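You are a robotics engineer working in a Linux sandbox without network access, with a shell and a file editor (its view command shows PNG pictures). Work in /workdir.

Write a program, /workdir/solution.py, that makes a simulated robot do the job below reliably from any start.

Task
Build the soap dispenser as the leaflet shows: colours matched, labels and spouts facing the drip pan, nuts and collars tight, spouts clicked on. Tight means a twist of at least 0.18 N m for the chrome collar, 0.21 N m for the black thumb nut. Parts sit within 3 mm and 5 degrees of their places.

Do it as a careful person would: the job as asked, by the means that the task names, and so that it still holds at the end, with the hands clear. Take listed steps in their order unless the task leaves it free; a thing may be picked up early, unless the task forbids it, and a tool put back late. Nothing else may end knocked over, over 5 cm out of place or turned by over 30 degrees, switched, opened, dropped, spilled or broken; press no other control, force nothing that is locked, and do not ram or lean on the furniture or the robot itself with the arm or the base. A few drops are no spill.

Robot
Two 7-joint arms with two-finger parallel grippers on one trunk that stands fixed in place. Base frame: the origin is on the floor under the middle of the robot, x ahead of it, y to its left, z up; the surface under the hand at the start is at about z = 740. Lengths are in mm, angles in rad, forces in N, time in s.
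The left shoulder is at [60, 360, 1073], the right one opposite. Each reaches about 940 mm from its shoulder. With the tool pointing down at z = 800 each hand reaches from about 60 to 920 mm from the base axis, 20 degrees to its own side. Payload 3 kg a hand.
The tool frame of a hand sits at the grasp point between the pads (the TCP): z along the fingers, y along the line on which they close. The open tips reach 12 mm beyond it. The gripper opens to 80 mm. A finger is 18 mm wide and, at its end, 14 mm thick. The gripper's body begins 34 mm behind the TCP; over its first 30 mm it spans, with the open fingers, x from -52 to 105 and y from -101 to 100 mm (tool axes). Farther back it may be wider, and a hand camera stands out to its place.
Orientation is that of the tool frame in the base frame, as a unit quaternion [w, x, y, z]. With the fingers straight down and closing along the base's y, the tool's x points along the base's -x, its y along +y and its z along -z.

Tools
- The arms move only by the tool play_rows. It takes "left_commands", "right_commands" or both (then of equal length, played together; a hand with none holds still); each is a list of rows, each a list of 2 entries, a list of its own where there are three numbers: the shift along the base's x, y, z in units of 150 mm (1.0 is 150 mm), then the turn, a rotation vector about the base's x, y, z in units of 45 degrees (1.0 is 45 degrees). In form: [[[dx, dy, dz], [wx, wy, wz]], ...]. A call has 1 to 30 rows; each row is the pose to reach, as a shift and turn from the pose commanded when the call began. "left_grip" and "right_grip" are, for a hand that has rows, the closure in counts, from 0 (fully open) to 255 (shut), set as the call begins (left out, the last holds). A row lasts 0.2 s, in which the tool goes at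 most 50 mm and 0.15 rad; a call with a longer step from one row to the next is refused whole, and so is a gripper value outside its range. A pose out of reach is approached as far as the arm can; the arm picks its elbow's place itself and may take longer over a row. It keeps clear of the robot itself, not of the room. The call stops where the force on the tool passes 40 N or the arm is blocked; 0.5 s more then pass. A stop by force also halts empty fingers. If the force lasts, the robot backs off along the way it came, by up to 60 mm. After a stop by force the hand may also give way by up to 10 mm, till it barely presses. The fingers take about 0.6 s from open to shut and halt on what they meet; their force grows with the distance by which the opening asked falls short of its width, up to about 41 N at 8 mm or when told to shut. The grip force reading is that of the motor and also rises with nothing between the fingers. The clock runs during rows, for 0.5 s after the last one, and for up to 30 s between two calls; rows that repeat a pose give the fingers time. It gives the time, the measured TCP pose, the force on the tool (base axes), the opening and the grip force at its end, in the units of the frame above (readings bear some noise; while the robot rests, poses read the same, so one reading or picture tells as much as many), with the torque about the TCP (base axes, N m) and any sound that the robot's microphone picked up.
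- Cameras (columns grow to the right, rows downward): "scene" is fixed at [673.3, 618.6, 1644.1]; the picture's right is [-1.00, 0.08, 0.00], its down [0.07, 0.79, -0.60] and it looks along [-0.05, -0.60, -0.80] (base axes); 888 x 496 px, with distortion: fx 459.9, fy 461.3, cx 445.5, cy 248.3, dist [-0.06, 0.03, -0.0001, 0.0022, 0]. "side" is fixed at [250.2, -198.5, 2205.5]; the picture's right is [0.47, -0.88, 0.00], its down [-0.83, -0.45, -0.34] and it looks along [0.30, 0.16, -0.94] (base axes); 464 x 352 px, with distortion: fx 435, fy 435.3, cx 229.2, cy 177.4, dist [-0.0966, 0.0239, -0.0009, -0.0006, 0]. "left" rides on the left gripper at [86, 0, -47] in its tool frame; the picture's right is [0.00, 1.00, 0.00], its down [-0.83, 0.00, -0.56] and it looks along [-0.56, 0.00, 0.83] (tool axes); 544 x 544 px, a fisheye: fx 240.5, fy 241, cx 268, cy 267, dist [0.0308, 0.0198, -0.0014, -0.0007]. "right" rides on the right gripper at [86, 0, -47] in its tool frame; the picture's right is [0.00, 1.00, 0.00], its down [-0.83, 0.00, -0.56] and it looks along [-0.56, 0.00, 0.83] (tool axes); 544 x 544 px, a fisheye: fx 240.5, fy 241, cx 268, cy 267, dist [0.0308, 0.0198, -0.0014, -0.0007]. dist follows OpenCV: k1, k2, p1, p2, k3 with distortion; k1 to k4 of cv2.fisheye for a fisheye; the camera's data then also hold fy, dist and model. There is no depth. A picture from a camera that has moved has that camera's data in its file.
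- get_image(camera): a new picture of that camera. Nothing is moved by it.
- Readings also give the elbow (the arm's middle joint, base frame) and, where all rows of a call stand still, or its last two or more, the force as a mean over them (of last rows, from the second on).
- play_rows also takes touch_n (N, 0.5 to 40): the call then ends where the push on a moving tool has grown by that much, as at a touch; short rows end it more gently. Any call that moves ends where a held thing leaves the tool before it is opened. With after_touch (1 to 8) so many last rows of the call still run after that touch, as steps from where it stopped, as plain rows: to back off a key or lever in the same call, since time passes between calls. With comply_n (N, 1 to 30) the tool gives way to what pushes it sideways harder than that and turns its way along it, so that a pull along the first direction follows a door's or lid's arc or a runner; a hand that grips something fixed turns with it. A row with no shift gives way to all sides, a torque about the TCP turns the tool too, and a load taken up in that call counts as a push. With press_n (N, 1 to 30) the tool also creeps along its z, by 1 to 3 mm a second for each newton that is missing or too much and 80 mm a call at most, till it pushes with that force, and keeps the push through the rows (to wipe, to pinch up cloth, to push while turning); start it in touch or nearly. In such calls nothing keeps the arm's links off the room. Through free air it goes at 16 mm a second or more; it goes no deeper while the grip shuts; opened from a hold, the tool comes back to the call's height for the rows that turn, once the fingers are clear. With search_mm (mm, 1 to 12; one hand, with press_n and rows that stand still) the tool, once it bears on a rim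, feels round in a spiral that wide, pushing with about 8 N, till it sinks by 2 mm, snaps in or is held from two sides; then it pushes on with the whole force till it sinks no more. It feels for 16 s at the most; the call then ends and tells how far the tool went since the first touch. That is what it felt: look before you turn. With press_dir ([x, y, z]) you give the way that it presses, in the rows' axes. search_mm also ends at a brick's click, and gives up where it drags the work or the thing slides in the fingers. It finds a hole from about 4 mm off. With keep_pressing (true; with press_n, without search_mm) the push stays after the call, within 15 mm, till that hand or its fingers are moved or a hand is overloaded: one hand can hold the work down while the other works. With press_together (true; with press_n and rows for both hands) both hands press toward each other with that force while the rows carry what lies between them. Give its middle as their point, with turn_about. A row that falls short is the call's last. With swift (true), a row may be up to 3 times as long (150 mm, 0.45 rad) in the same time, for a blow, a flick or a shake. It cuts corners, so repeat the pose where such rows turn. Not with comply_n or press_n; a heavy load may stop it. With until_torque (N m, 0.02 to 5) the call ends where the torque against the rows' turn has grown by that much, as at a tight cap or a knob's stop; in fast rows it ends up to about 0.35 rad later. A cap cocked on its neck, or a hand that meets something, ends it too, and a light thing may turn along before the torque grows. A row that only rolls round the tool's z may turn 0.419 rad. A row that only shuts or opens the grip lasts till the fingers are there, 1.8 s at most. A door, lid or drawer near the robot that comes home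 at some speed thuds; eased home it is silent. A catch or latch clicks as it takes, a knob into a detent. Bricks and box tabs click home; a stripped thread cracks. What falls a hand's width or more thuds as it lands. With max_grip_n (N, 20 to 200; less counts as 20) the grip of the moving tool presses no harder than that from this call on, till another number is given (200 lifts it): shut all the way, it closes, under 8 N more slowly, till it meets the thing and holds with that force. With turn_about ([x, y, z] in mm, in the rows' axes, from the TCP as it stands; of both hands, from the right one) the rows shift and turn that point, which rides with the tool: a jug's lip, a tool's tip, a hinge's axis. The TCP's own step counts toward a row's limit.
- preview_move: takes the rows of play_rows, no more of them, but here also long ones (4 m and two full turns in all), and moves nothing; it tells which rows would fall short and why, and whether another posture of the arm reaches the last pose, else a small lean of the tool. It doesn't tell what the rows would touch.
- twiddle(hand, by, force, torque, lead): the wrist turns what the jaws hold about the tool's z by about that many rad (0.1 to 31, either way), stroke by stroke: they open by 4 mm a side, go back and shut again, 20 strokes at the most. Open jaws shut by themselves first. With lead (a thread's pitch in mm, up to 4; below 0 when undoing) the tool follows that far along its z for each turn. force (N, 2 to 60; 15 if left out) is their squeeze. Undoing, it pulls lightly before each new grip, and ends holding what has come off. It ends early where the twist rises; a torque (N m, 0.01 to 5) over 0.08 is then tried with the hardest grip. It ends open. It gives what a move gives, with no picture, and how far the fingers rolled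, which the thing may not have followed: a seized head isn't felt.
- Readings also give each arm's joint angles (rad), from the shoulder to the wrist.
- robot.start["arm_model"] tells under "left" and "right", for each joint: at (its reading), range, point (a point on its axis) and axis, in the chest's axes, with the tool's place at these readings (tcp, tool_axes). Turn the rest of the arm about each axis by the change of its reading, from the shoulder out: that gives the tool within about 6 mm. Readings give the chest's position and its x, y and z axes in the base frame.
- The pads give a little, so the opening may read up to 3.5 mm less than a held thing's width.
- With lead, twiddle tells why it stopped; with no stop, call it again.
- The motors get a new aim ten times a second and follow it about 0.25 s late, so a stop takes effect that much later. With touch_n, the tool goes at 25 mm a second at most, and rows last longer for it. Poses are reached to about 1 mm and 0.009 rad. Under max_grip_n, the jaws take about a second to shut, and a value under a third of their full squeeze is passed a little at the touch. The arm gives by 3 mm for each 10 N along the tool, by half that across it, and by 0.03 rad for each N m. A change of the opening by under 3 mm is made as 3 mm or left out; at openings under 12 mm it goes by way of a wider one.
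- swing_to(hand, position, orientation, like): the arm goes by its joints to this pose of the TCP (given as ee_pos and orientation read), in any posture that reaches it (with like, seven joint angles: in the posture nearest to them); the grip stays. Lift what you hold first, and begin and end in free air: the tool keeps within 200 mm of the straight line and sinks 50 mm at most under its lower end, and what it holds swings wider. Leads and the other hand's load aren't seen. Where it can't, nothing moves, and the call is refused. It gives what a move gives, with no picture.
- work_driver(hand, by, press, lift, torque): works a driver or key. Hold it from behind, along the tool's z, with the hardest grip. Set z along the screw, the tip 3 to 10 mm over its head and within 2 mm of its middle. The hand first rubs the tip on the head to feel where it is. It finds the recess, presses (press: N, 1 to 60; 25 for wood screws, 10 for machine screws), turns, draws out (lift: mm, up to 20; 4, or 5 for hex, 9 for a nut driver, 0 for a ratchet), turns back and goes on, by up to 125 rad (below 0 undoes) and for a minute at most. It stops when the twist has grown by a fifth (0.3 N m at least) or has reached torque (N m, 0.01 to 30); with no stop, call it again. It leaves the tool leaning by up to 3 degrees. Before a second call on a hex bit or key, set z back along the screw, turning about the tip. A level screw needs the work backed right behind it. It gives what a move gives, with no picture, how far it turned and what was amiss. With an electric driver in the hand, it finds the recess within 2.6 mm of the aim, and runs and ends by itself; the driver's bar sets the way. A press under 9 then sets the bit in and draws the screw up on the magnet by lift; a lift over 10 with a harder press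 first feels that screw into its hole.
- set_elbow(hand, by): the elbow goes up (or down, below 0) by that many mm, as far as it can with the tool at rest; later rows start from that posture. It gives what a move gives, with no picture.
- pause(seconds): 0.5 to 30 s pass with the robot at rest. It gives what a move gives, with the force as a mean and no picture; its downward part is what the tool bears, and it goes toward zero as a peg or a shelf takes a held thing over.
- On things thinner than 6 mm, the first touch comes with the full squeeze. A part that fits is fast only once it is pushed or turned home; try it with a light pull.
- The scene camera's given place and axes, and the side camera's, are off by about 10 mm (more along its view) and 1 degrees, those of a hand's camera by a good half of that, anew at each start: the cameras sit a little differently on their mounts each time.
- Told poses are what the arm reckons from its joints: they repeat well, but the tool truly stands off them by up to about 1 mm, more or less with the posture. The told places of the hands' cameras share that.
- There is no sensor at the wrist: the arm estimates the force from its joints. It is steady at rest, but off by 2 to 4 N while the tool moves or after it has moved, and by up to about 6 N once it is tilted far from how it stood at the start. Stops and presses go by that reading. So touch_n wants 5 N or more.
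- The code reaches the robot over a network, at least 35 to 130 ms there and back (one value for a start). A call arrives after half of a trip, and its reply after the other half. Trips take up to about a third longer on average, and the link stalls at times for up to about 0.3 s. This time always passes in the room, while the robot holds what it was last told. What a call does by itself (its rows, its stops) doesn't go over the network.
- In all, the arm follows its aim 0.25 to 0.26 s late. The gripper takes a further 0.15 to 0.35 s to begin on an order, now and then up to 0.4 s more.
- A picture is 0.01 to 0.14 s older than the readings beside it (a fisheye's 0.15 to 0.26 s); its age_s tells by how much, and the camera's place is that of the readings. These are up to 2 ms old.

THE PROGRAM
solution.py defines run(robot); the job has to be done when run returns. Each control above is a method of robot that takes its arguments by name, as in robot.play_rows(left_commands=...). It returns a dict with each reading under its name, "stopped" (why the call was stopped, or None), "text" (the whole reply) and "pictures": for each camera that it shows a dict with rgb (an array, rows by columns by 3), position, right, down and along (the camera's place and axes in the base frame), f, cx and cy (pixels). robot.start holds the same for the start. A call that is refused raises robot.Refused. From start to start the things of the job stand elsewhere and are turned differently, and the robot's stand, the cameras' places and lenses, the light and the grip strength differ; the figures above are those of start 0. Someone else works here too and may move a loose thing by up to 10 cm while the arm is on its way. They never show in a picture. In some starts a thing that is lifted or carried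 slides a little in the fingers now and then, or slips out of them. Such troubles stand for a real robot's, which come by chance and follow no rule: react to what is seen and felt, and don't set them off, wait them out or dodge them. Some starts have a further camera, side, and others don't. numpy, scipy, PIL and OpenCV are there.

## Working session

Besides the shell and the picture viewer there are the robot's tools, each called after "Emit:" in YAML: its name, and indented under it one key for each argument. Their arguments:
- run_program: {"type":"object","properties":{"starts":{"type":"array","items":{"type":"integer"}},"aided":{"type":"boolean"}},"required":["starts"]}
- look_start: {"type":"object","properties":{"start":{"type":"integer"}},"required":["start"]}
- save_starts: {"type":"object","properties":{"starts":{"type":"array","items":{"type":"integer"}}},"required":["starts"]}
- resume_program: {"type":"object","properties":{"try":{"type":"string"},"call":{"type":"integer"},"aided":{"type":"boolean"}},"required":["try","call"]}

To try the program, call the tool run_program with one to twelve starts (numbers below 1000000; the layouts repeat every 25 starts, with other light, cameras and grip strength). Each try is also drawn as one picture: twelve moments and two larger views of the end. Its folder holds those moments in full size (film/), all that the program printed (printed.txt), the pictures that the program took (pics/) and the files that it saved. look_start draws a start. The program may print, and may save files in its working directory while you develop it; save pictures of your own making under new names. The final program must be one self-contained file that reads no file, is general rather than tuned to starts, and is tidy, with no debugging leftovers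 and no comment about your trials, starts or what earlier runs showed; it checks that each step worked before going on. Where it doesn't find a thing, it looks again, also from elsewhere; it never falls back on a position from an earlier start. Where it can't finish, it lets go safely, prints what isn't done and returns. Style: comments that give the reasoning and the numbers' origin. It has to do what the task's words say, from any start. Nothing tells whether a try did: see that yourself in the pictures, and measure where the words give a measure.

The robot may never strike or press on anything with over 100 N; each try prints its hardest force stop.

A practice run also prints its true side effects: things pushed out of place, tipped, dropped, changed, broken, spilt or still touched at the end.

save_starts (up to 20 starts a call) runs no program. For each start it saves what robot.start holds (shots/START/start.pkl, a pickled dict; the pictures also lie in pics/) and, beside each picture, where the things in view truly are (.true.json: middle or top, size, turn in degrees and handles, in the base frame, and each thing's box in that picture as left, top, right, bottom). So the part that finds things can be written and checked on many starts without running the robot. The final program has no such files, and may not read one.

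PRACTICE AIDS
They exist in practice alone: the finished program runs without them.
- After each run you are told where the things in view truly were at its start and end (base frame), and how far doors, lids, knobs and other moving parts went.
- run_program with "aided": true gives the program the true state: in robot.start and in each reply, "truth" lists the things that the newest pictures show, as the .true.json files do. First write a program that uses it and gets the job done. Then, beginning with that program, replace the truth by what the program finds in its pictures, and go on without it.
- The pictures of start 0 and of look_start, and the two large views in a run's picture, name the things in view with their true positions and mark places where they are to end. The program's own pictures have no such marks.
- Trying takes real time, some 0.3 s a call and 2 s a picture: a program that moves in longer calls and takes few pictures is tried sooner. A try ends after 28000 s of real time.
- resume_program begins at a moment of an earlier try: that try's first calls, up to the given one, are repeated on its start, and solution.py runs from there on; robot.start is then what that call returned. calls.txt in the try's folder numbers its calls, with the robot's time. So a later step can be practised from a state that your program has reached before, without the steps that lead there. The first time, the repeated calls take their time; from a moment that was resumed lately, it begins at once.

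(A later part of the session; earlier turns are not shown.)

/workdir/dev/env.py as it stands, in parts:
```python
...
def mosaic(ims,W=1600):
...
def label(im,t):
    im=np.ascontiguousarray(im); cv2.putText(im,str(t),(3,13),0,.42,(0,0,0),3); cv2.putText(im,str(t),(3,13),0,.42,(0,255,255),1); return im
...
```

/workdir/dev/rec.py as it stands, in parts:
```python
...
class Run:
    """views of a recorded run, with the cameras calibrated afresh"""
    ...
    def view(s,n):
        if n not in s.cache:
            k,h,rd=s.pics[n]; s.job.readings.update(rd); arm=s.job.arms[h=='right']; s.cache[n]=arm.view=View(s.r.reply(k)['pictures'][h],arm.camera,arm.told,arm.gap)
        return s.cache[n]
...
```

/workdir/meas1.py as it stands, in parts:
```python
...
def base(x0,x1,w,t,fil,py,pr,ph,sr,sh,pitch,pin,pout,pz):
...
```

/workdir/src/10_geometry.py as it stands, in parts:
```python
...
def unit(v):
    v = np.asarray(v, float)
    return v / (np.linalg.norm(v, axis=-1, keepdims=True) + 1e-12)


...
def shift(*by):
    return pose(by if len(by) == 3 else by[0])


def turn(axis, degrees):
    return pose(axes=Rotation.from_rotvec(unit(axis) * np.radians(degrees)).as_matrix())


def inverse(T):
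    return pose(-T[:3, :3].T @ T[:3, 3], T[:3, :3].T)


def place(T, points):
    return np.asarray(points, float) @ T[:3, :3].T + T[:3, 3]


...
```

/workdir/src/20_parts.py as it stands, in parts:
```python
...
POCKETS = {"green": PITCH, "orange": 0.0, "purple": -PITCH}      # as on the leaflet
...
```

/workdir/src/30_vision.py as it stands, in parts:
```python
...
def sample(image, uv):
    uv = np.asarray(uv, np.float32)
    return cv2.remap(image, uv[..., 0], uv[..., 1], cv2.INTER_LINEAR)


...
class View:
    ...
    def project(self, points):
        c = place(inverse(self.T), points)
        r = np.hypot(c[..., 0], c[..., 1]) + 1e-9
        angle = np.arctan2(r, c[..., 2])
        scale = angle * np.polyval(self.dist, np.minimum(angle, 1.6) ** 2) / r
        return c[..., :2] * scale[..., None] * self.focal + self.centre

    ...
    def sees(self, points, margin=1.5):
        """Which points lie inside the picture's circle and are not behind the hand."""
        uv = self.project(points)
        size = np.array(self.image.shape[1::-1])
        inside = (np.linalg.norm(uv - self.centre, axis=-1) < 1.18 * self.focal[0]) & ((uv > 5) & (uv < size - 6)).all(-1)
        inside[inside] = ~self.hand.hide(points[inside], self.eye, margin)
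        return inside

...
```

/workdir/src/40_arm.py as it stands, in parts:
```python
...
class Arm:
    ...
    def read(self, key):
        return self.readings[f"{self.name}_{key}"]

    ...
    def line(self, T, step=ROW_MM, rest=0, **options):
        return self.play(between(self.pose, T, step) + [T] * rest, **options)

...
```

```bash
cd /workdir && sed -n '268,300p' runs/009_start0/solution.py | cut -c1-200; cat runs/009_start0/printed.txt | tail -n 22 | cut -c1-330; echo; sed -n '270,320p' runs/012_start0/solution.py | cut -c1-200;  cat runs/012_start0/printed.txt | tail -n 32 | cut -c1-200
```

```text
    def by(s,h,*d,**kw): return s.go(h,shift(*d)@s.cmd[h],**kw)
    def over(s,h,T,z=900,**kw):
        C=s.cmd[h]; z=max(z,T[2,3])
        if C[2,3]<z: s.by(h,0,0,z-C[2,3])
        s.go(h,shift(0,0,z-T[2,3])@T,**kw)
    def pic(s,cam,name):
        r=s.r.get_image(camera=cam); pickle.dump({'pic':dict(r['pictures'][cam]),'read':{k:v for k,v in s.last.items() if k!='pictures'},'truth':r.get('truth')},open(name+'.pkl','wb'))
        return r
    def truth(s,r,name):
        print('   truth',[(t['name'],t['centre'],t['yaw'],t['tilt']) for t in r.get('truth',[]) if name in t['name']])
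def run(robot):
    A=Arms(robot); R,L='right','left'; t0=time.time(); y0=-59.4
    def tw(h,**k):
        A.last=robot.twiddle(hand=h,**k); A.say(h,'twiddle'); print(A.last['text'][:0], [l for l in A.last['text'].split('\n') if not l.startswith(('left_','right_','chest','truth'))][:6]); A.cmd[h]=A
    A.go(R,gap=56); A.by(R,0,0,90); A.go(R,P((600,-330,980)))
    # nut
    T=P((664,186.5,763),0); A.over(L,T,860,gap=40); A.go(L,shift(0,0,30)@T); A.pic(L,'nut_pre'); A.go(L,T,v=15); A.go(L,gap=0,tag='nut'); A.by(L,0,0,140); A.pic(L,'nut_held')
    Q=P((783,y0+130,890),0); A.over(L,Q,903); A.go(L,Q); A.pic(L,'nut_over'); A.pic('scene','nut_over_s')
    A.by(L,0,0,-20,v=2,touch_n=6,tag='down'); A.pic(L,'nut_down')
    tw(L,by=6,force=15,lead=1.5); A.pic(L,'nut_tw1')
    tw(L,by=31,force=15,torque=0.3,lead=1.5); A.pic(L,'nut_tw2')
    print('wall',time.time()-t0)
nut l [663.8 186.4 762.9] d [-0.2 -0.1 -0.1] F [-0.6, 0.9, 0.7] M [0.1, -0.2, 0.2] gap 26.6 40.5 {'t': '137.4'}
down l [783.2  70.4 877.4] d [ 0.2 -0.2  7.4] F [-1.7, 1.9, 0.6] M [0.01, -0.28, 0.02] gap 26.6 41.3 {'stopped': 'stopped in row 8 (left hand): the force on the tool changed by as much', 't': '143.4'}
twiddle l [783.1  69.6 875.8] d [-0.1 -0.8 -1.6] F [-0.6, 1.8, -0.4] M [-0.05, -0.19, 0.0] gap 41.9 0.1 {'t': '163.0', 'fingers rolled': '6.004', 'strokes': '3'}
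 ['t: 163.0', 'fingers rolled: 6.004', 'strokes: 3']
twiddle l [782.8  70.5 871.9] d [-0.3  0.9 -3.9] F [-0.7, 1.4, -1.0] M [-0.03, -0.13, 0.09] gap 41.9 0.1 {'t': '226.8', 'fingers rolled': '16.755', 'strokes': '6'}
 ['t: 226.8', 'fingers rolled: 16.755', 'strokes: 6']
wall 233.2174150943756

        C=s.cmd[h]; z=max(z,T[2,3])
        if C[2,3]<z: s.by(h,0,0,z-C[2,3])
        s.go(h,shift(0,0,z-T[2,3])@T,**kw)
    def pic(s,cam,name):
        r=s.r.get_image(camera=cam); pickle.dump({'pic':dict(r['pictures'][cam]),'read':{k:v for k,v in s.last.items() if k!='pictures'},'truth':r.get('truth')},open(name+'.pkl','wb'))
        return r
    def truth(s,r,name):
        print('   truth',[(t['name'],t['centre'],t['yaw'],t['tilt']) for t in r.get('truth',[]) if name in t['name']])
def roll(A,h,ang,step=.4,lead=0,hold=0,tag='roll',**kw):
    n=max(1,int(np.ceil(abs(ang)/step))); C=A.cmd[h]; z=C[:3,2]
    rows=[[(z*lead*ang*k/n/2/np.pi/150).tolist(),(z*ang*k/n/(np.pi/4)).tolist()] for k in range(1,n+1)]; rows+=[rows[-1]]*hold
    j0=A.last[h+'_joint angles'][6]
    A.last=A.r.play_rows(**{h+'_commands':rows},**kw)
    A.cmd[h]=C@turn(Z,np.degrees(ang))@shift(0,0,lead*ang/2/np.pi)
    L=A.last; odd=L['stopped'] or 'short' in L['text'] or 'press_n' in kw
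    if tag: print(tag,'t',L['t'],'dj %.3f'%(L[h+'_joint angles'][6]-j0),'j',L[h+'_joint angles'][6],L[h+'_ee_pos'],'F',L[h+'_wrist_force'],'Mz',L[h+'_ft_torque'][2],'gap',L[h+'_finger_gap'],str(L['sto
    if odd: A.cmd[h]=A.pose(h)
    return L
def mz(A,h,tag): 
    L=A.last; print(tag,'t',L['t'],'j',L[h+'_joint angles'][6],'F',L[h+'_wrist_force'],'Mz',L[h+'_ft_torque'][2],'gap',L[h+'_finger_gap'],L[h+'_finger_force'],odd_keys(L))
def odd_keys(L): return [l[:100] for l in L['text'].split('\n') if not l.startswith(('left','right','chest','truth','t:','stopped'))]
def run(robot):
    A=Arms(robot); R,L='right','left'; y0=-59.2; h=L
    A.by(L,0,0,80); A.go(L,P((640,330,960),0))
    T=P((858,-289.5,867),0,8); A.over(R,T,930,gap=24); A.pic(R,'pump_pre'); A.go(R,T,v=20); A.go(R,gap=0,tag='pump'); A.by(R,0,0,125,v=25); A.pic(R,'pump_held')
    Q=P((783,y0,992),0,8); A.go(R,Q,hold=1); A.pic(R,'pump_over'); A.by(R,0,0,-60,v=10,tag='in'); A.by(R,0,0,-44,v=4,touch_n=6,tag='down'); A.pic(R,'pump_down'); A.go(R,gap=30); A.by(R,0,0,60); A.pic(
    A.go(R,P((600,-330,960)))
    h=R
    T=P((771,309.6,748+18),0); A.over(L,T,900,gap=48); A.go(L,shift(0,0,35)@T); A.pic(L,'col_pre'); A.go(L,T,v=15); A.go(L,gap=0,tag='collar'); A.by(L,0,0,100); A.pic(L,'col_held')
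    Q=P((640,-5,766),0); A.go(L,P((640,200,900))); A.over(L,Q,900); A.go(L,shift(0,0,5)@Q); A.by(L,0,0,-9,v=3,touch_n=6,tag='stage'); A.go(L,gap=48); A.by(L,0,0,150); A.go(L,P((600,330,960)))
    A.over(R,Q,900,gap=48); A.go(R,Q,v=25); A.go(R,gap=0,tag='collar'); A.by(R,0,0,170)
    Q=P((783,y0,930),0); A.go(R,Q,hold=1); A.pic(R,'col_over'); A.by(R,0,0,-56,v=4,touch_n=6,tag='down'); A.pic(R,'col_down')
    for k in range(6):
        A.go(h,gap=44); roll(A,h,-(A.last[h+'_joint angles'][6]+3.0),.41,tag='back'); A.pic(h,f'col_{k}')
        A.go(h,gap=0); mz(A,h,'shut')
        for i in range(2):
            M=roll(A,h,2.2,.3,2.0,until_torque=.3)
            if M['stopped']: break
        if M['stopped']: break
    for k in range(8): roll(A,h,.04,tag='inc')
    A.go(h,gap=44); mz(A,h,'open'); A.pic(h,'col_end'); A.by(R,0,0,60); A.pic(R,'col_set')
    T=P((735,-257.5,748+20),33); A.go(R,P((700,-250,950),33)); A.over(R,T,900,gap=38); A.go(R,shift(0,0,35)@T); A.pic(R,'sp_pre'); A.go(R,T,v=15); A.go(R,gap=0,tag='spout'); A.by(R,0,0,170); A.pic(R,'
    Q=P((783,y0,930),0); A.go(R,Q,hold=1); A.pic(R,'sp_over'); A.by(R,0,0,-30,v=2,touch_n=6,tag='down'); print(odd_keys(A.last)); A.pic(R,'sp_down')
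    for k in range(10): A.by(R,0,0,-1.5,hold=1,tag='push'); print(odd_keys(A.last))
    A.pic(R,'sp_pushed')
inc t 367.5 dj 0.034 j 1.052 [782.2, -58.9, 885.8] F [-0.5, -0.2, 1.4] Mz -0.05 gap 32.6 None []
inc t 368.4 dj 0.020 j 1.072 [782.4, -58.9, 885.8] F [-0.2, -0.3, 3.2] Mz 0.37 gap 32.6 None []
inc t 369.2 dj 0.042 j 1.114 [782.4, -59.1, 885.8] F [-0.6, 0.0, 1.3] Mz 0.39 gap 32.6 None []
inc t 369.9 dj 0.040 j 1.154 [782.8, -59.3, 885.8] F [-0.3, -1.2, 2.6] Mz 0.35 gap 32.6 None []
inc t 370.9 dj 0.042 j 1.196 [782.4, -58.8, 885.9] F [-0.2, -1.0, 3.1] Mz 0.26 gap 32.6 None []
inc t 371.6 dj 0.036 j 1.232 [781.9, -58.7, 886.0] F [0.5, -0.2, 2.1] Mz 0.26 gap 32.6 None []
inc t 372.4 dj 0.037 j 1.269 [781.9, -58.8, 885.9] F [-0.3, 0.4, 1.2] Mz 0.2 gap 32.6 None []
inc t 373.2 dj 0.040 j 1.309 [782.0, -59.0, 885.9] F [0.1, 0.2, 0.0] Mz 0.15 gap 32.3 None []
open t 374.4 j 1.318 F [-0.6, 0.0, -0.1] Mz -0.08 gap 44.2 0.0 []
spout r [ 734.3 -258.1  767.5] d [-0.7 -0.6 -0.5] F [-0.9, 0.7, 2.4] M [-0.18, -0.21, -0.02] gap 23.0 41.0 {'t': '383.6'}
down r [782.7 -59.  919.6] d [-0.3  0.2 19.6] F [-0.1, 0.2, 2.7] M [-0.1, 0.09, 0.06] gap 23.0 41.0 {'stopped': 'stopped in row 9 (right hand): the force on the tool changed by as muc', 't': '389.3'}
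[]
push r [782.5 -59.2 919.4] d [-0.2 -0.2  1.3] F [-0.6, 0.4, 4.6] M [-0.13, 0.04, 0.07] gap 23.0 41.0 {'t': '390.4'}
[]
push r [782.6 -59.1 919.3] d [-0.1 -0.1  2.7] F [-0.9, 0.1, 6.0] M [-0.13, 0.06, 0.06] gap 23.0 40.9 {'t': '391.4'}
[]
push r [782.8 -59.  919.1] d [0.1 0.  4. ] F [-1.2, -0.1, 7.5] M [-0.14, 0.07, 0.07] gap 23.0 40.7 {'t': '392.4'}
[]
push r [782.8 -59.2 913.3] d [ 0.1 -0.2 -0.3] F [-0.7, 0.2, 0.2] M [-0.15, -0.07, 0.05] gap 23.0 40.8 {'t': '393.4'}
[]
push r [782.8 -59.1 912.3] d [ 0.1 -0.1  0.2] F [-0.6, 0.2, 0.7] M [-0.17, -0.05, 0.07] gap 23.0 40.6 {'t': '394.4'}
[]
push r [782.8 -58.9 911.8] d [0.1 0.1 1.2] F [-1.3, -0.1, 4.1] M [-0.16, -0.06, 0.06] gap 23.0 41.3 {'t': '395.4'}
[]
push r [783.  -58.8 911.8] d [0.3 0.2 2.7] F [-1.7, -0.6, 6.2] M [-0.14, -0.1, 0.07] gap 23.0 40.4 {'t': '396.4'}
[]
push r [782.7 -59.3 911.6] d [ 0.  -0.3  4. ] F [-1.8, 0.1, 7.5] M [-0.13, -0.09, 0.06] gap 23.0 41.2 {'t': '397.4'}
[]
push r [783.1 -59.1 911.6] d [ 0.4 -0.1  5.5] F [-2.2, -0.8, 9.1] M [-0.17, -0.07, 0.09] gap 23.0 41.2 {'t': '398.4'}
[]
push r [783.1 -59.1 910.6] d [ 0.4 -0.1  6. ] F [-4.7, -1.5, 11.5] M [-0.21, 0.04, 0.04] gap 23.0 41.3 {'t': '399.4', 'heard': 'snap'}
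['heard: snap']
```

```bash
cd /workdir && awk '/PLAN gtile/{f=1} /PLAN bar/{f=0} f' runs/017_start7/log.txt | cut -c1-135 | grep -v " grip \| line "; awk '/PLAN gtile/{f=1} /PLAN otile/{f=0} f' runs/017_start4/log.txt | cut -c1-135 | grep -v " grip \| line "
```

```text
69|133 PLAN gtile 627.5,335.2,762.0 t0  left lean 0>0 w4/16 final cost 1.5
70|137     r travel 14 471.6,-429.6,1020.4 d 1.6,0.4,0.4 a0.2 F 1.6,-0.4,-2.4 Mz-0.13 j-0.168 g16.5/0  
71|141     l travel 17 627.0,334.6,847.4 d -0.6,-0.6,0.2 a0.3 F -0.7,0.9,0.2 Mz-0.06 j-1.335 g14.3/0  
72|141   fit approach gtile e0.86 d -0.1,-0.5,0.0 r 0.0,0.0,-0.3 tru 0.6,0.4,0.0 pic 24
74|145     l lower 12 628.0,333.9,781.4 d 0.6,-0.7,-0.8 a0.4 F -1.6,0.7,1.0 Mz0.16 j-1.265 g14.3/0  
77|151     l travel 17 748.5,61.0,821.2 d 0.4,-0.4,-0.2 a0.6 F -0.6,1.2,1.9 Mz0.27 j-0.991 g3.2/23  
78|151   fit check_hold gtile e0.93 d -0.1,0.2,0.7 r -0.7,-0.1,0.2 tru 0.5,0.3,-0.5 pic 25
78|151   base e0.50
80|153     l lower 3 748.7,61.5,806.5 d 0.6,0.1,0.1 a0.1 F -1.6,0.2,1.3 Mz0.16 j-0.984 g3.2/23  
81|154     l lower 5 748.4,61.7,801.4 d 0.3,0.3,15.0 a0.1 F -0.8,0.6,1.9 Mz0.08 j-0.983 g3.2/23 3 (left hand): the force on the tool ch
82|155     l lower 4 748.8,61.6,801.2 d 0.7,0.2,14.8 a0.2 F -0.4,0.4,1.6 Mz-0.03 j-0.984 g3.2/22 3 (left hand): the force on the tool c
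83|156     l insert 2 748.8,61.6,804.0 d -0.4,0.2,-0.2 a0.1 F -0.4,0.6,0.7 Mz-0.14 j-0.984 g3.2/24  
84|157     l lower 4 749.0,61.6,800.8 d -0.2,0.2,14.4 a0.2 F -0.6,0.3,2.1 Mz-0.08 j-0.984 g3.2/23 3 (left hand): the force on the tool 
85|158     l lower 3 749.3,61.4,800.4 d 0.1,0.0,14.0 a0.2 F -0.2,0.1,1.9 Mz-0.03 j-0.983 g3.2/23 2 (left hand): the force on the tool c
86|159     l insert 2 748.3,62.2,803.6 d -0.4,-0.1,0.2 a0.3 F -0.4,0.4,0.6 Mz-0.15 j-0.981 g3.2/23  
87|160     l lower 4 748.9,62.0,800.3 d 0.2,-0.3,13.9 a0.3 F -0.1,0.6,1.1 Mz0.06 j-0.981 g3.2/23 3 (left hand): the force on the tool c
88|162     l lower 3 749.0,62.1,799.8 d 0.3,-0.2,13.4 a0.3 F -1.3,0.8,0.1 Mz-0.08 j-0.981 g3.2/23 3 (left hand): the force on the tool 
89|162     l insert 2 746.8,62.4,802.6 d -0.8,0.1,-0.2 a0.3 F -0.4,1.2,0.0 Mz-0.22 j-0.983 g3.2/23  
90|164     l lower 4 747.0,62.3,802.1 d -0.6,-0.0,15.7 a0.3 F -0.5,1.1,0.2 Mz-0.13 j-0.984 g3.2/23 2 (left hand): the force on the tool
91|164     l insert 2 746.7,61.2,805.3 d -0.3,-0.2,0.2 a0.3 F -0.7,1.2,-0.4 Mz0.00 j-0.977 g3.2/23  
92|166     l lower 4 746.7,61.4,802.3 d -0.3,0.0,15.9 a0.2 F -0.8,1.3,0.8 Mz0.20 j-0.977 g3.2/23 2 (left hand): the force on the tool c
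93|167     l lower 4 746.8,61.3,802.3 d -0.2,-0.1,15.9 a0.3 F -1.2,1.6,0.7 Mz-0.12 j-0.979 g3.2/23 3 (left hand): the force on the tool
94|168     l insert 2 747.6,60.9,805.0 d 0.0,0.5,-0.3 a0.6 F -1.5,1.7,-0.7 Mz0.06 j-0.993 g3.2/23  
95|169     l lower 4 748.7,60.7,798.7 d 1.2,0.3,12.3 a0.3 F -1.4,1.2,0.0 Mz-0.04 j-0.986 g3.2/23 3 (left hand): the force on the tool c
96|170     l lower 3 748.6,60.5,798.5 d 1.1,0.1,12.1 a0.2 F -1.2,0.7,-0.4 Mz-0.23 j-0.983 g3.2/23 3 (left hand): the force on the tool 
97|171     l insert 2 748.9,60.4,801.0 d 0.3,-0.0,-0.5 a0.4 F -1.1,0.9,-0.6 Mz-0.12 j-0.991 g3.2/23  
98|172     l lower 3 748.3,60.7,798.2 d -0.3,0.3,11.8 a0.1 F -0.9,0.3,0.3 Mz-0.02 j-0.983 g3.2/23 3 (left hand): the force on the tool 
99|173     l lower 3 748.4,60.3,797.7 d -0.2,-0.1,11.3 a0.1 F -0.7,0.8,0.3 Mz-0.08 j-0.983 g3.2/24 3 (left hand): the force on the tool
102|176   fit verify gtile e0.93 d 0.1,0.3,-0.0 r 0.0,-0.1,0.8 tru 0.8,2.6,4.0 pic 26
102|176 PLAN otile 627.6,195.2,761.9 t0  left lean 0>0 w4/16 final cost 1.5
103|179     l travel 12 627.5,194.8,847.7 d -0.1,-0.4,0.6 a0.2 F -1.0,1.0,-0.9 Mz0.10 j-1.086 g15.4/0  
104|179   fit approach otile e0.91 d -0.1,-0.4,-0.0 r 0.0,-0.0,0.3 tru 0.4,0.2,0.1 pic 27
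106|183     l lower 12 627.1,194.9,781.5 d -0.5,0.2,-0.6 a0.2 F -0.4,0.7,0.7 Mz-0.04 j-1.026 g15.4/0  
109|188     l travel 13 748.1,-10.3,822.4 d 0.0,-0.6,0.7 a0.5 F -0.6,1.4,0.0 Mz-0.10 j-0.948 g3.2/23  
110|188   fit check_hold otile e0.93 d 0.3,0.1,0.5 r 0.3,-0.1,0.1 tru -0.4,0.3,-0.2 pic 28
110|188   base e0.85
112|190     l lower 3 747.8,-9.7,806.5 d -0.3,0.0,-0.2 a0.4 F -1.2,1.8,1.1 Mz0.02 j-0.942 g3.2/23  
113|192     l lower 4 748.1,-9.6,793.7 d 0.0,0.1,7.0 a0.2 F -0.5,1.4,1.3 Mz0.06 j-0.949 g3.2/23 4 (left hand): the force on the tool ch
116|194   fit verify otile e0.88 d 0.3,-0.0,0.0 r -0.0,-0.1,0.6 tru 0.6,0.0,0.0 pic 29
116|194 PLAN ptile 627.5,265.1,762.0 t0  left lean 14>14 w4/16 final cost 3.6
117|198     l travel 15 626.9,266.9,849.3 d -0.6,-0.4,0.2 a0.1 F 0.4,1.5,0.3 Mz0.07 j-1.510 g15.4/0  
118|198   fit approach ptile e0.84 d 0.1,-2.1,0.0 r -0.0,-0.0,-0.6 tru 0.4,2.0,-0.1 pic 30
120|202     l lower 12 628.4,265.2,784.0 d 0.7,0.0,-0.2 a0.4 F -1.0,1.0,0.5 Mz0.16 j-1.497 g15.4/0  
123|208     l travel 16 748.0,-80.7,823.8 d -0.1,-0.9,-0.2 a0.3 F -1.9,1.4,-0.1 Mz0.13 j-1.026 g3.2/23  
124|208   fit check_hold ptile e0.86 d -0.1,0.1,-0.6 r 0.1,-0.1,0.2 tru 0.0,1.9,0.9 pic 31
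124|208   base e0.71
126|210     l lower 3 747.7,-79.8,808.7 d -0.4,-0.0,-0.3 a0.4 F -1.5,1.0,0.6 Mz0.24 j-1.023 g3.2/23  
127|211     l lower 4 748.1,-79.9,803.6 d 0.0,-0.1,14.6 a0.3 F -1.5,1.1,0.8 Mz0.05 j-1.031 g3.2/23 3 (left hand): the force on the tool
128|212     l lower 3 748.4,-79.3,802.9 d 0.3,0.5,13.9 a0.3 F -1.2,0.7,-0.4 Mz-0.02 j-1.028 g3.2/23 3 (left hand): the force on the too
129|213     l insert 2 749.1,-80.1,807.2 d -0.1,-0.3,1.3 a0.4 F -1.2,1.2,-2.0 Mz-0.05 j-1.028 g3.2/23  
130|214     l lower 4 749.1,-80.4,802.6 d -0.1,-0.6,13.6 a0.4 F -1.4,1.0,-0.7 Mz0.35 j-1.030 g3.2/23 3 (left hand): the force on the to
131|215     l lower 3 749.2,-80.2,802.5 d 0.0,-0.4,13.5 a0.3 F -1.6,0.7,-0.5 Mz0.07 j-1.030 g3.2/23 3 (left hand): the force on the too
132|216     l insert 2 747.9,-78.8,805.2 d -0.7,0.0,-0.3 a0.5 F -0.7,0.2,-1.8 Mz0.00 j-1.031 g3.2/23  
133|218     l lower 4 748.7,-78.5,802.6 d 0.1,0.3,13.6 a0.5 F -0.3,0.6,-0.2 Mz0.12 j-1.033 g3.2/23 3 (left hand): the force on the tool
134|218     l lower 3 748.7,-79.4,802.1 d 0.1,-0.6,13.1 a0.2 F -0.5,0.2,-0.6 Mz0.11 j-1.030 g3.2/23 3 (left hand): the force on the too
135|220     l insert 2 748.0,-77.6,805.3 d 0.5,1.2,0.2 a0.4 F -0.1,0.7,-1.7 Mz0.16 j-1.037 g3.2/23  
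136|221     l lower 4 747.7,-78.8,802.1 d 0.2,0.0,13.1 a0.4 F -0.4,0.7,-0.8 Mz0.09 j-1.035 g3.2/24 3 (left hand): the force on the tool
137|222     l lower 3 747.7,-78.6,802.0 d 0.2,0.2,13.0 a0.4 F -0.2,1.0,-1.0 Mz0.14 j-1.035 g3.2/23 3 (left hand): the force on the tool
138|223     l insert 2 747.3,-79.1,804.9 d 0.3,0.7,-0.1 a0.4 F -1.0,0.6,-2.1 Mz0.20 j-1.028 g3.2/23  
139|224     l lower 4 747.6,-79.6,802.0 d 0.6,0.2,13.0 a0.3 F 0.1,0.5,-0.4 Mz0.19 j-1.028 g3.2/23 3 (left hand): the force on the tool 
140|225     l lower 3 747.6,-79.5,801.8 d 0.6,0.3,12.8 a0.3 F -0.5,0.6,-0.7 Mz0.34 j-1.028 g3.2/23 3 (left hand): the force on the tool
141|226     l insert 2 746.9,-79.9,805.0 d -0.6,0.8,0.2 a0.2 F 0.1,1.5,-0.7 Mz0.11 j-1.033 g3.2/24  
142|227     l lower 4 747.6,-80.5,801.4 d 0.1,0.2,12.4 a0.2 F 0.7,0.5,0.0 Mz0.23 j-1.035 g3.2/23 3 (left hand): the force on the tool c
143|228     l lower 3 747.6,-80.4,801.1 d 0.1,0.3,12.1 a0.3 F 0.0,1.3,-0.1 Mz0.15 j-1.033 g3.2/23 3 (left hand): the force on the tool 
144|229     l insert 2 747.3,-80.7,803.8 d -1.3,0.0,-0.3 a0.4 F -0.9,1.2,-1.5 Mz-0.14 j-1.023 g3.2/23  
145|230     l lower 3 748.2,-81.4,801.0 d -0.4,-0.7,12.0 a0.4 F -0.4,1.0,-0.2 Mz0.07 j-1.025 g3.2/23 3 (left hand): the force on the to
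146|231     l lower 3 748.6,-81.4,800.6 d -0.0,-0.7,11.6 a0.2 F -0.2,1.3,0.3 Mz0.00 j-1.033 g3.2/23 3 (left hand): the force on the too
149|234   fit verify ptile e0.94 d 0.3,0.5,-0.0 r 0.0,-0.1,0.7 tru 0.7,2.5,4.0 pic 32
149|234 MAKE_ROOM 
69|141 PLAN gtile 627.6,285.4,761.9 t0  left lean 0>0 w4/16 final cost 1.5
70|144     r travel 13 469.6,-430.0,1019.4 d -0.4,0.0,-0.6 a0.3 F -2.7,0.5,-0.5 Mz-0.11 j-0.197 g15.4/0  
71|148     l travel 17 627.2,285.8,847.9 d -0.4,0.4,0.7 a0.2 F 1.1,0.5,1.3 Mz0.10 j-1.272 g14.3/0  
72|148   fit approach gtile e0.59 d 0.5,-1.3,0.0 r 0.0,0.0,0.9 tru -0.1,0.9,0.1 pic 24
74|153     l lower 12 628.2,284.5,782.1 d 0.1,0.5,-0.1 a0.2 F -0.2,0.2,2.8 Mz0.00 j-1.211 g14.3/0  
77|159     l travel 17 748.5,11.1,823.4 d 0.1,-0.1,0.8 a0.2 F 0.1,0.3,1.1 Mz0.00 j-0.963 g3.4/20  
78|159   fit check_hold gtile e0.92 d 0.1,0.1,-0.1 r 0.2,0.1,-0.2 tru 0.4,1.4,0.3 pic 25
78|159   base e0.47
80|161     l lower 3 748.6,12.1,806.6 d 0.2,0.9,-1.0 a0.3 F 1.1,-0.7,2.7 Mz0.03 j-0.967 g3.4/19  
81|162     l lower 4 748.7,11.6,802.3 d 0.3,0.4,14.7 a0.3 F 1.3,-0.8,0.2 Mz0.12 j-0.967 g3.4/20 3 (left hand): the force on the tool ch
82|164     l lower 3 748.3,11.5,801.8 d -0.1,0.3,14.2 a0.2 F 0.2,-1.3,0.3 Mz0.14 j-0.967 g3.4/20 3 (left hand): the force on the tool c
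83|165     l insert 2 749.5,11.4,805.4 d -0.0,0.2,0.6 a0.3 F -0.2,-2.3,-0.2 Mz0.19 j-0.974 g3.4/20  
84|166     l lower 4 749.4,11.1,801.7 d -0.1,-0.1,14.1 a0.4 F 0.1,-2.3,1.5 Mz0.21 j-0.974 g3.4/20 3 (left hand): the force on the tool 
85|167     l lower 3 749.6,11.0,801.6 d 0.1,-0.2,14.0 a0.4 F 0.2,-1.6,1.3 Mz0.16 j-0.974 g3.4/20 2 (left hand): the force on the tool c
86|168     l insert 2 748.5,12.4,804.0 d -0.5,0.2,-0.6 a0.4 F 0.5,-1.1,-0.5 Mz0.03 j-0.960 g3.4/20  
87|169     l lower 4 748.7,12.0,801.2 d -0.3,-0.2,13.6 a0.4 F -0.5,-0.3,1.4 Mz-0.02 j-0.960 g3.4/21 3 (left hand): the force on the too
88|170     l lower 3 749.0,12.0,801.0 d 0.0,-0.2,13.4 a0.4 F 0.1,0.2,0.9 Mz-0.02 j-0.963 g3.4/20 2 (left hand): the force on the tool c
89|171     l insert 2 747.5,12.0,803.7 d -0.4,-0.2,-0.3 a0.4 F -0.3,0.0,-0.2 Mz-0.08 j-0.967 g3.4/20  
90|173     l lower 4 748.3,12.4,801.0 d 0.4,0.2,13.4 a0.2 F 0.1,0.0,1.5 Mz0.00 j-0.969 g3.4/20 3 (left hand): the force on the tool cha
91|174     l lower 3 748.1,12.7,800.5 d 0.2,0.5,12.9 a0.5 F 0.4,-1.2,0.4 Mz-0.04 j-0.972 g3.4/20 3 (left hand): the force on the tool c
92|175     l insert 2 746.7,11.3,803.3 d -0.6,0.1,-0.2 a0.6 F 0.3,0.2,0.9 Mz0.01 j-0.965 g3.4/19  
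93|176     l lower 4 747.2,11.1,800.0 d -0.1,-0.1,12.4 a0.6 F 1.1,-0.6,2.7 Mz0.05 j-0.958 g3.4/20 3 (left hand): the force on the tool 
94|177     l lower 3 747.5,11.2,799.2 d 0.2,-0.0,11.6 a0.4 F 1.1,-0.3,1.0 Mz0.04 j-0.969 g3.4/20 3 (left hand): the force on the tool c
95|179     l lower 3 747.5,11.1,799.1 d 0.2,-0.1,11.5 a0.3 F 1.3,-0.4,1.6 Mz0.06 j-0.967 g3.4/20 3 (left hand): the force on the tool c
98|182   fit verify gtile e0.89 d -0.3,0.5,-0.0 r 0.0,0.1,-0.8 tru -0.1,2.9,4.1 pic 26
```

```bash
cd /workdir && cat > dev/r7.py <<'E'
exec(open('/workdir/dev/rec.py').read())
ims=[]
for name,n,y in (('017_start7',23,0),('017_start7',25,72),('017_start7',28,0),('017_start7',26,72),('017_start4',23,0),('017_start4',26,72),('017_start5',23,0),('017_start5',20,0)):
    R=Run(name); v=R.view(n); c=v.project(place(R.base,(-35,y,5))); h=62; lo=np.clip(c-h,0,543-2*h).astype(int)
    im=(255*np.clip(v.image[lo[1]:lo[1]+2*h,lo[0]:lo[0]+2*h,::-1]/160,0,1)**.5).astype(np.uint8); ims.append(label(cv2.resize(im,None,fx=3.1,fy=3.1,interpolation=cv2.INTER_CUBIC),f'{name} {n} eye {place(inverse(R.base),v.eye).round()}'))
cv2.imwrite('v/a.png',mosaic(ims,1560))
E
python dev/r7.py
```

```text
(no output)
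```

View /workdir/v/a.png

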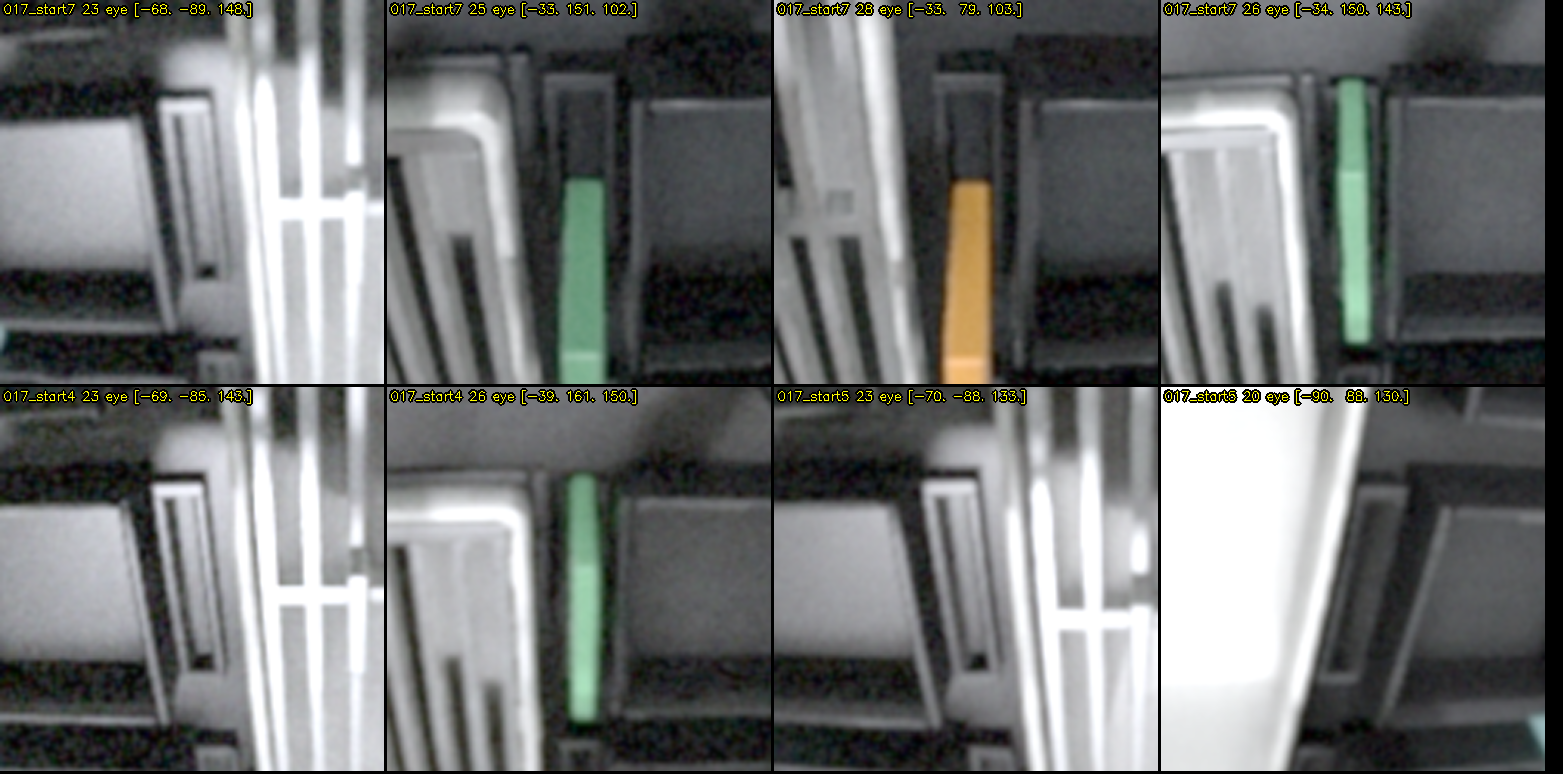

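```bash
cd /workdir && cat > dev/r4.py <<'E'
exec(open('/workdir/dev/rec.py').read())
zs=np.arange(-2,14,.2)
cuts={'slot x':(np.arange(-44,-26,.15),[(shift(0,y+t,0)) for y in POCKETS.values() for t in (-14,-7,0,7,14)]),
      'slot +y':(np.arange(15,33,.15),[shift(-35+t,y,0)@turn(Z,90) for y in POCKETS.values() for t in (-1,1)]),
      'slot -y':(np.arange(15,33,.15),[shift(-35+t,y,0)@turn(Z,-90) for y in POCKETS.values() for t in (-1,1)]),
      'pan +y':(np.arange(87,105,.15),[shift(-70+t,0,0)@turn(Z,90) for t in (-20,-16,16,20)]),
      'pan -y':(np.arange(87,105,.15),[shift(-70+t,0,0)@turn(Z,-90) for t in (-20,-16,16,20)]),
      'pan +x':(np.arange(15,33,.15),[shift(-70,t,0) for t in (-92,-88,88,92)]),
      'pan -x':(np.arange(15,33,.15),[shift(-70,t,0)@turn(Z,180) for t in (-92,-88,88,92)])}
acc={k:0 for k in cuts}; W={k:1e-9 for k in cuts}
for i in range(8):
    R=Run(f'017_start{i}'); B=shift(783.3,round(R.base[1,3]/10)*10,760); B=R.base
    for n in range(2,24):
        v=R.view(n)
        for k,(us,frames) in cuts.items():
            if k.startswith('pan') and n>18: continue
            for F in frames:
                wall=B@F; c=place(wall,(us.mean(),0,8)); d=np.linalg.norm(c-v.eye)
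                if d>300 or not v.sees(c[None],4)[0] or n in(19,22): continue
                P=place(wall,np.stack([*np.meshgrid(us,[0],zs,indexing='ij')],-1)[:,0].transpose(1,0,2)); uv=v.project(P)
                al=unit(v.project(c+wall[:3,1])-v.project(c)); ac=np.array([-al[1],al[0]])
                g=np.linalg.norm(sample(v.image,uv+.5*ac)-sample(v.image,uv-.5*ac),axis=-1)/v.grain; w=(200/d)**4
                acc[k]=acc[k]+w*g**2/(g**2+9); W[k]+=w
ims=[]
for k,(us,_) in cuts.items():
    a=acc[k]/W[k]; a-=a.min()
    im=cv2.applyColorMap((255*a/a.max()).astype(np.uint8)[::-1],cv2.COLORMAP_JET); im=cv2.resize(im,None,fx=3,fy=4,interpolation=0)
    for u in range(int(us[0])+1,int(us[-1]),2): cv2.putText(im,str(u),(int((u-us[0])*20)-8,312),0,.4,(255,255,255),1); cv2.line(im,(int((u-us[0])*20+1),315),(int((u-us[0])*20+1),320),(255,255,255))
    for z in range(0,14,2): cv2.putText(im,str(z),(0,int((14-z)*20)+3),0,.4,(255,255,255),1)
    ims.append(label(im,f'{k} {W[k]:.0f}'))
cv2.imwrite('v/a.png',mosaic(ims,1460))
E
python dev/r4.py
```

```text
(no output)
```

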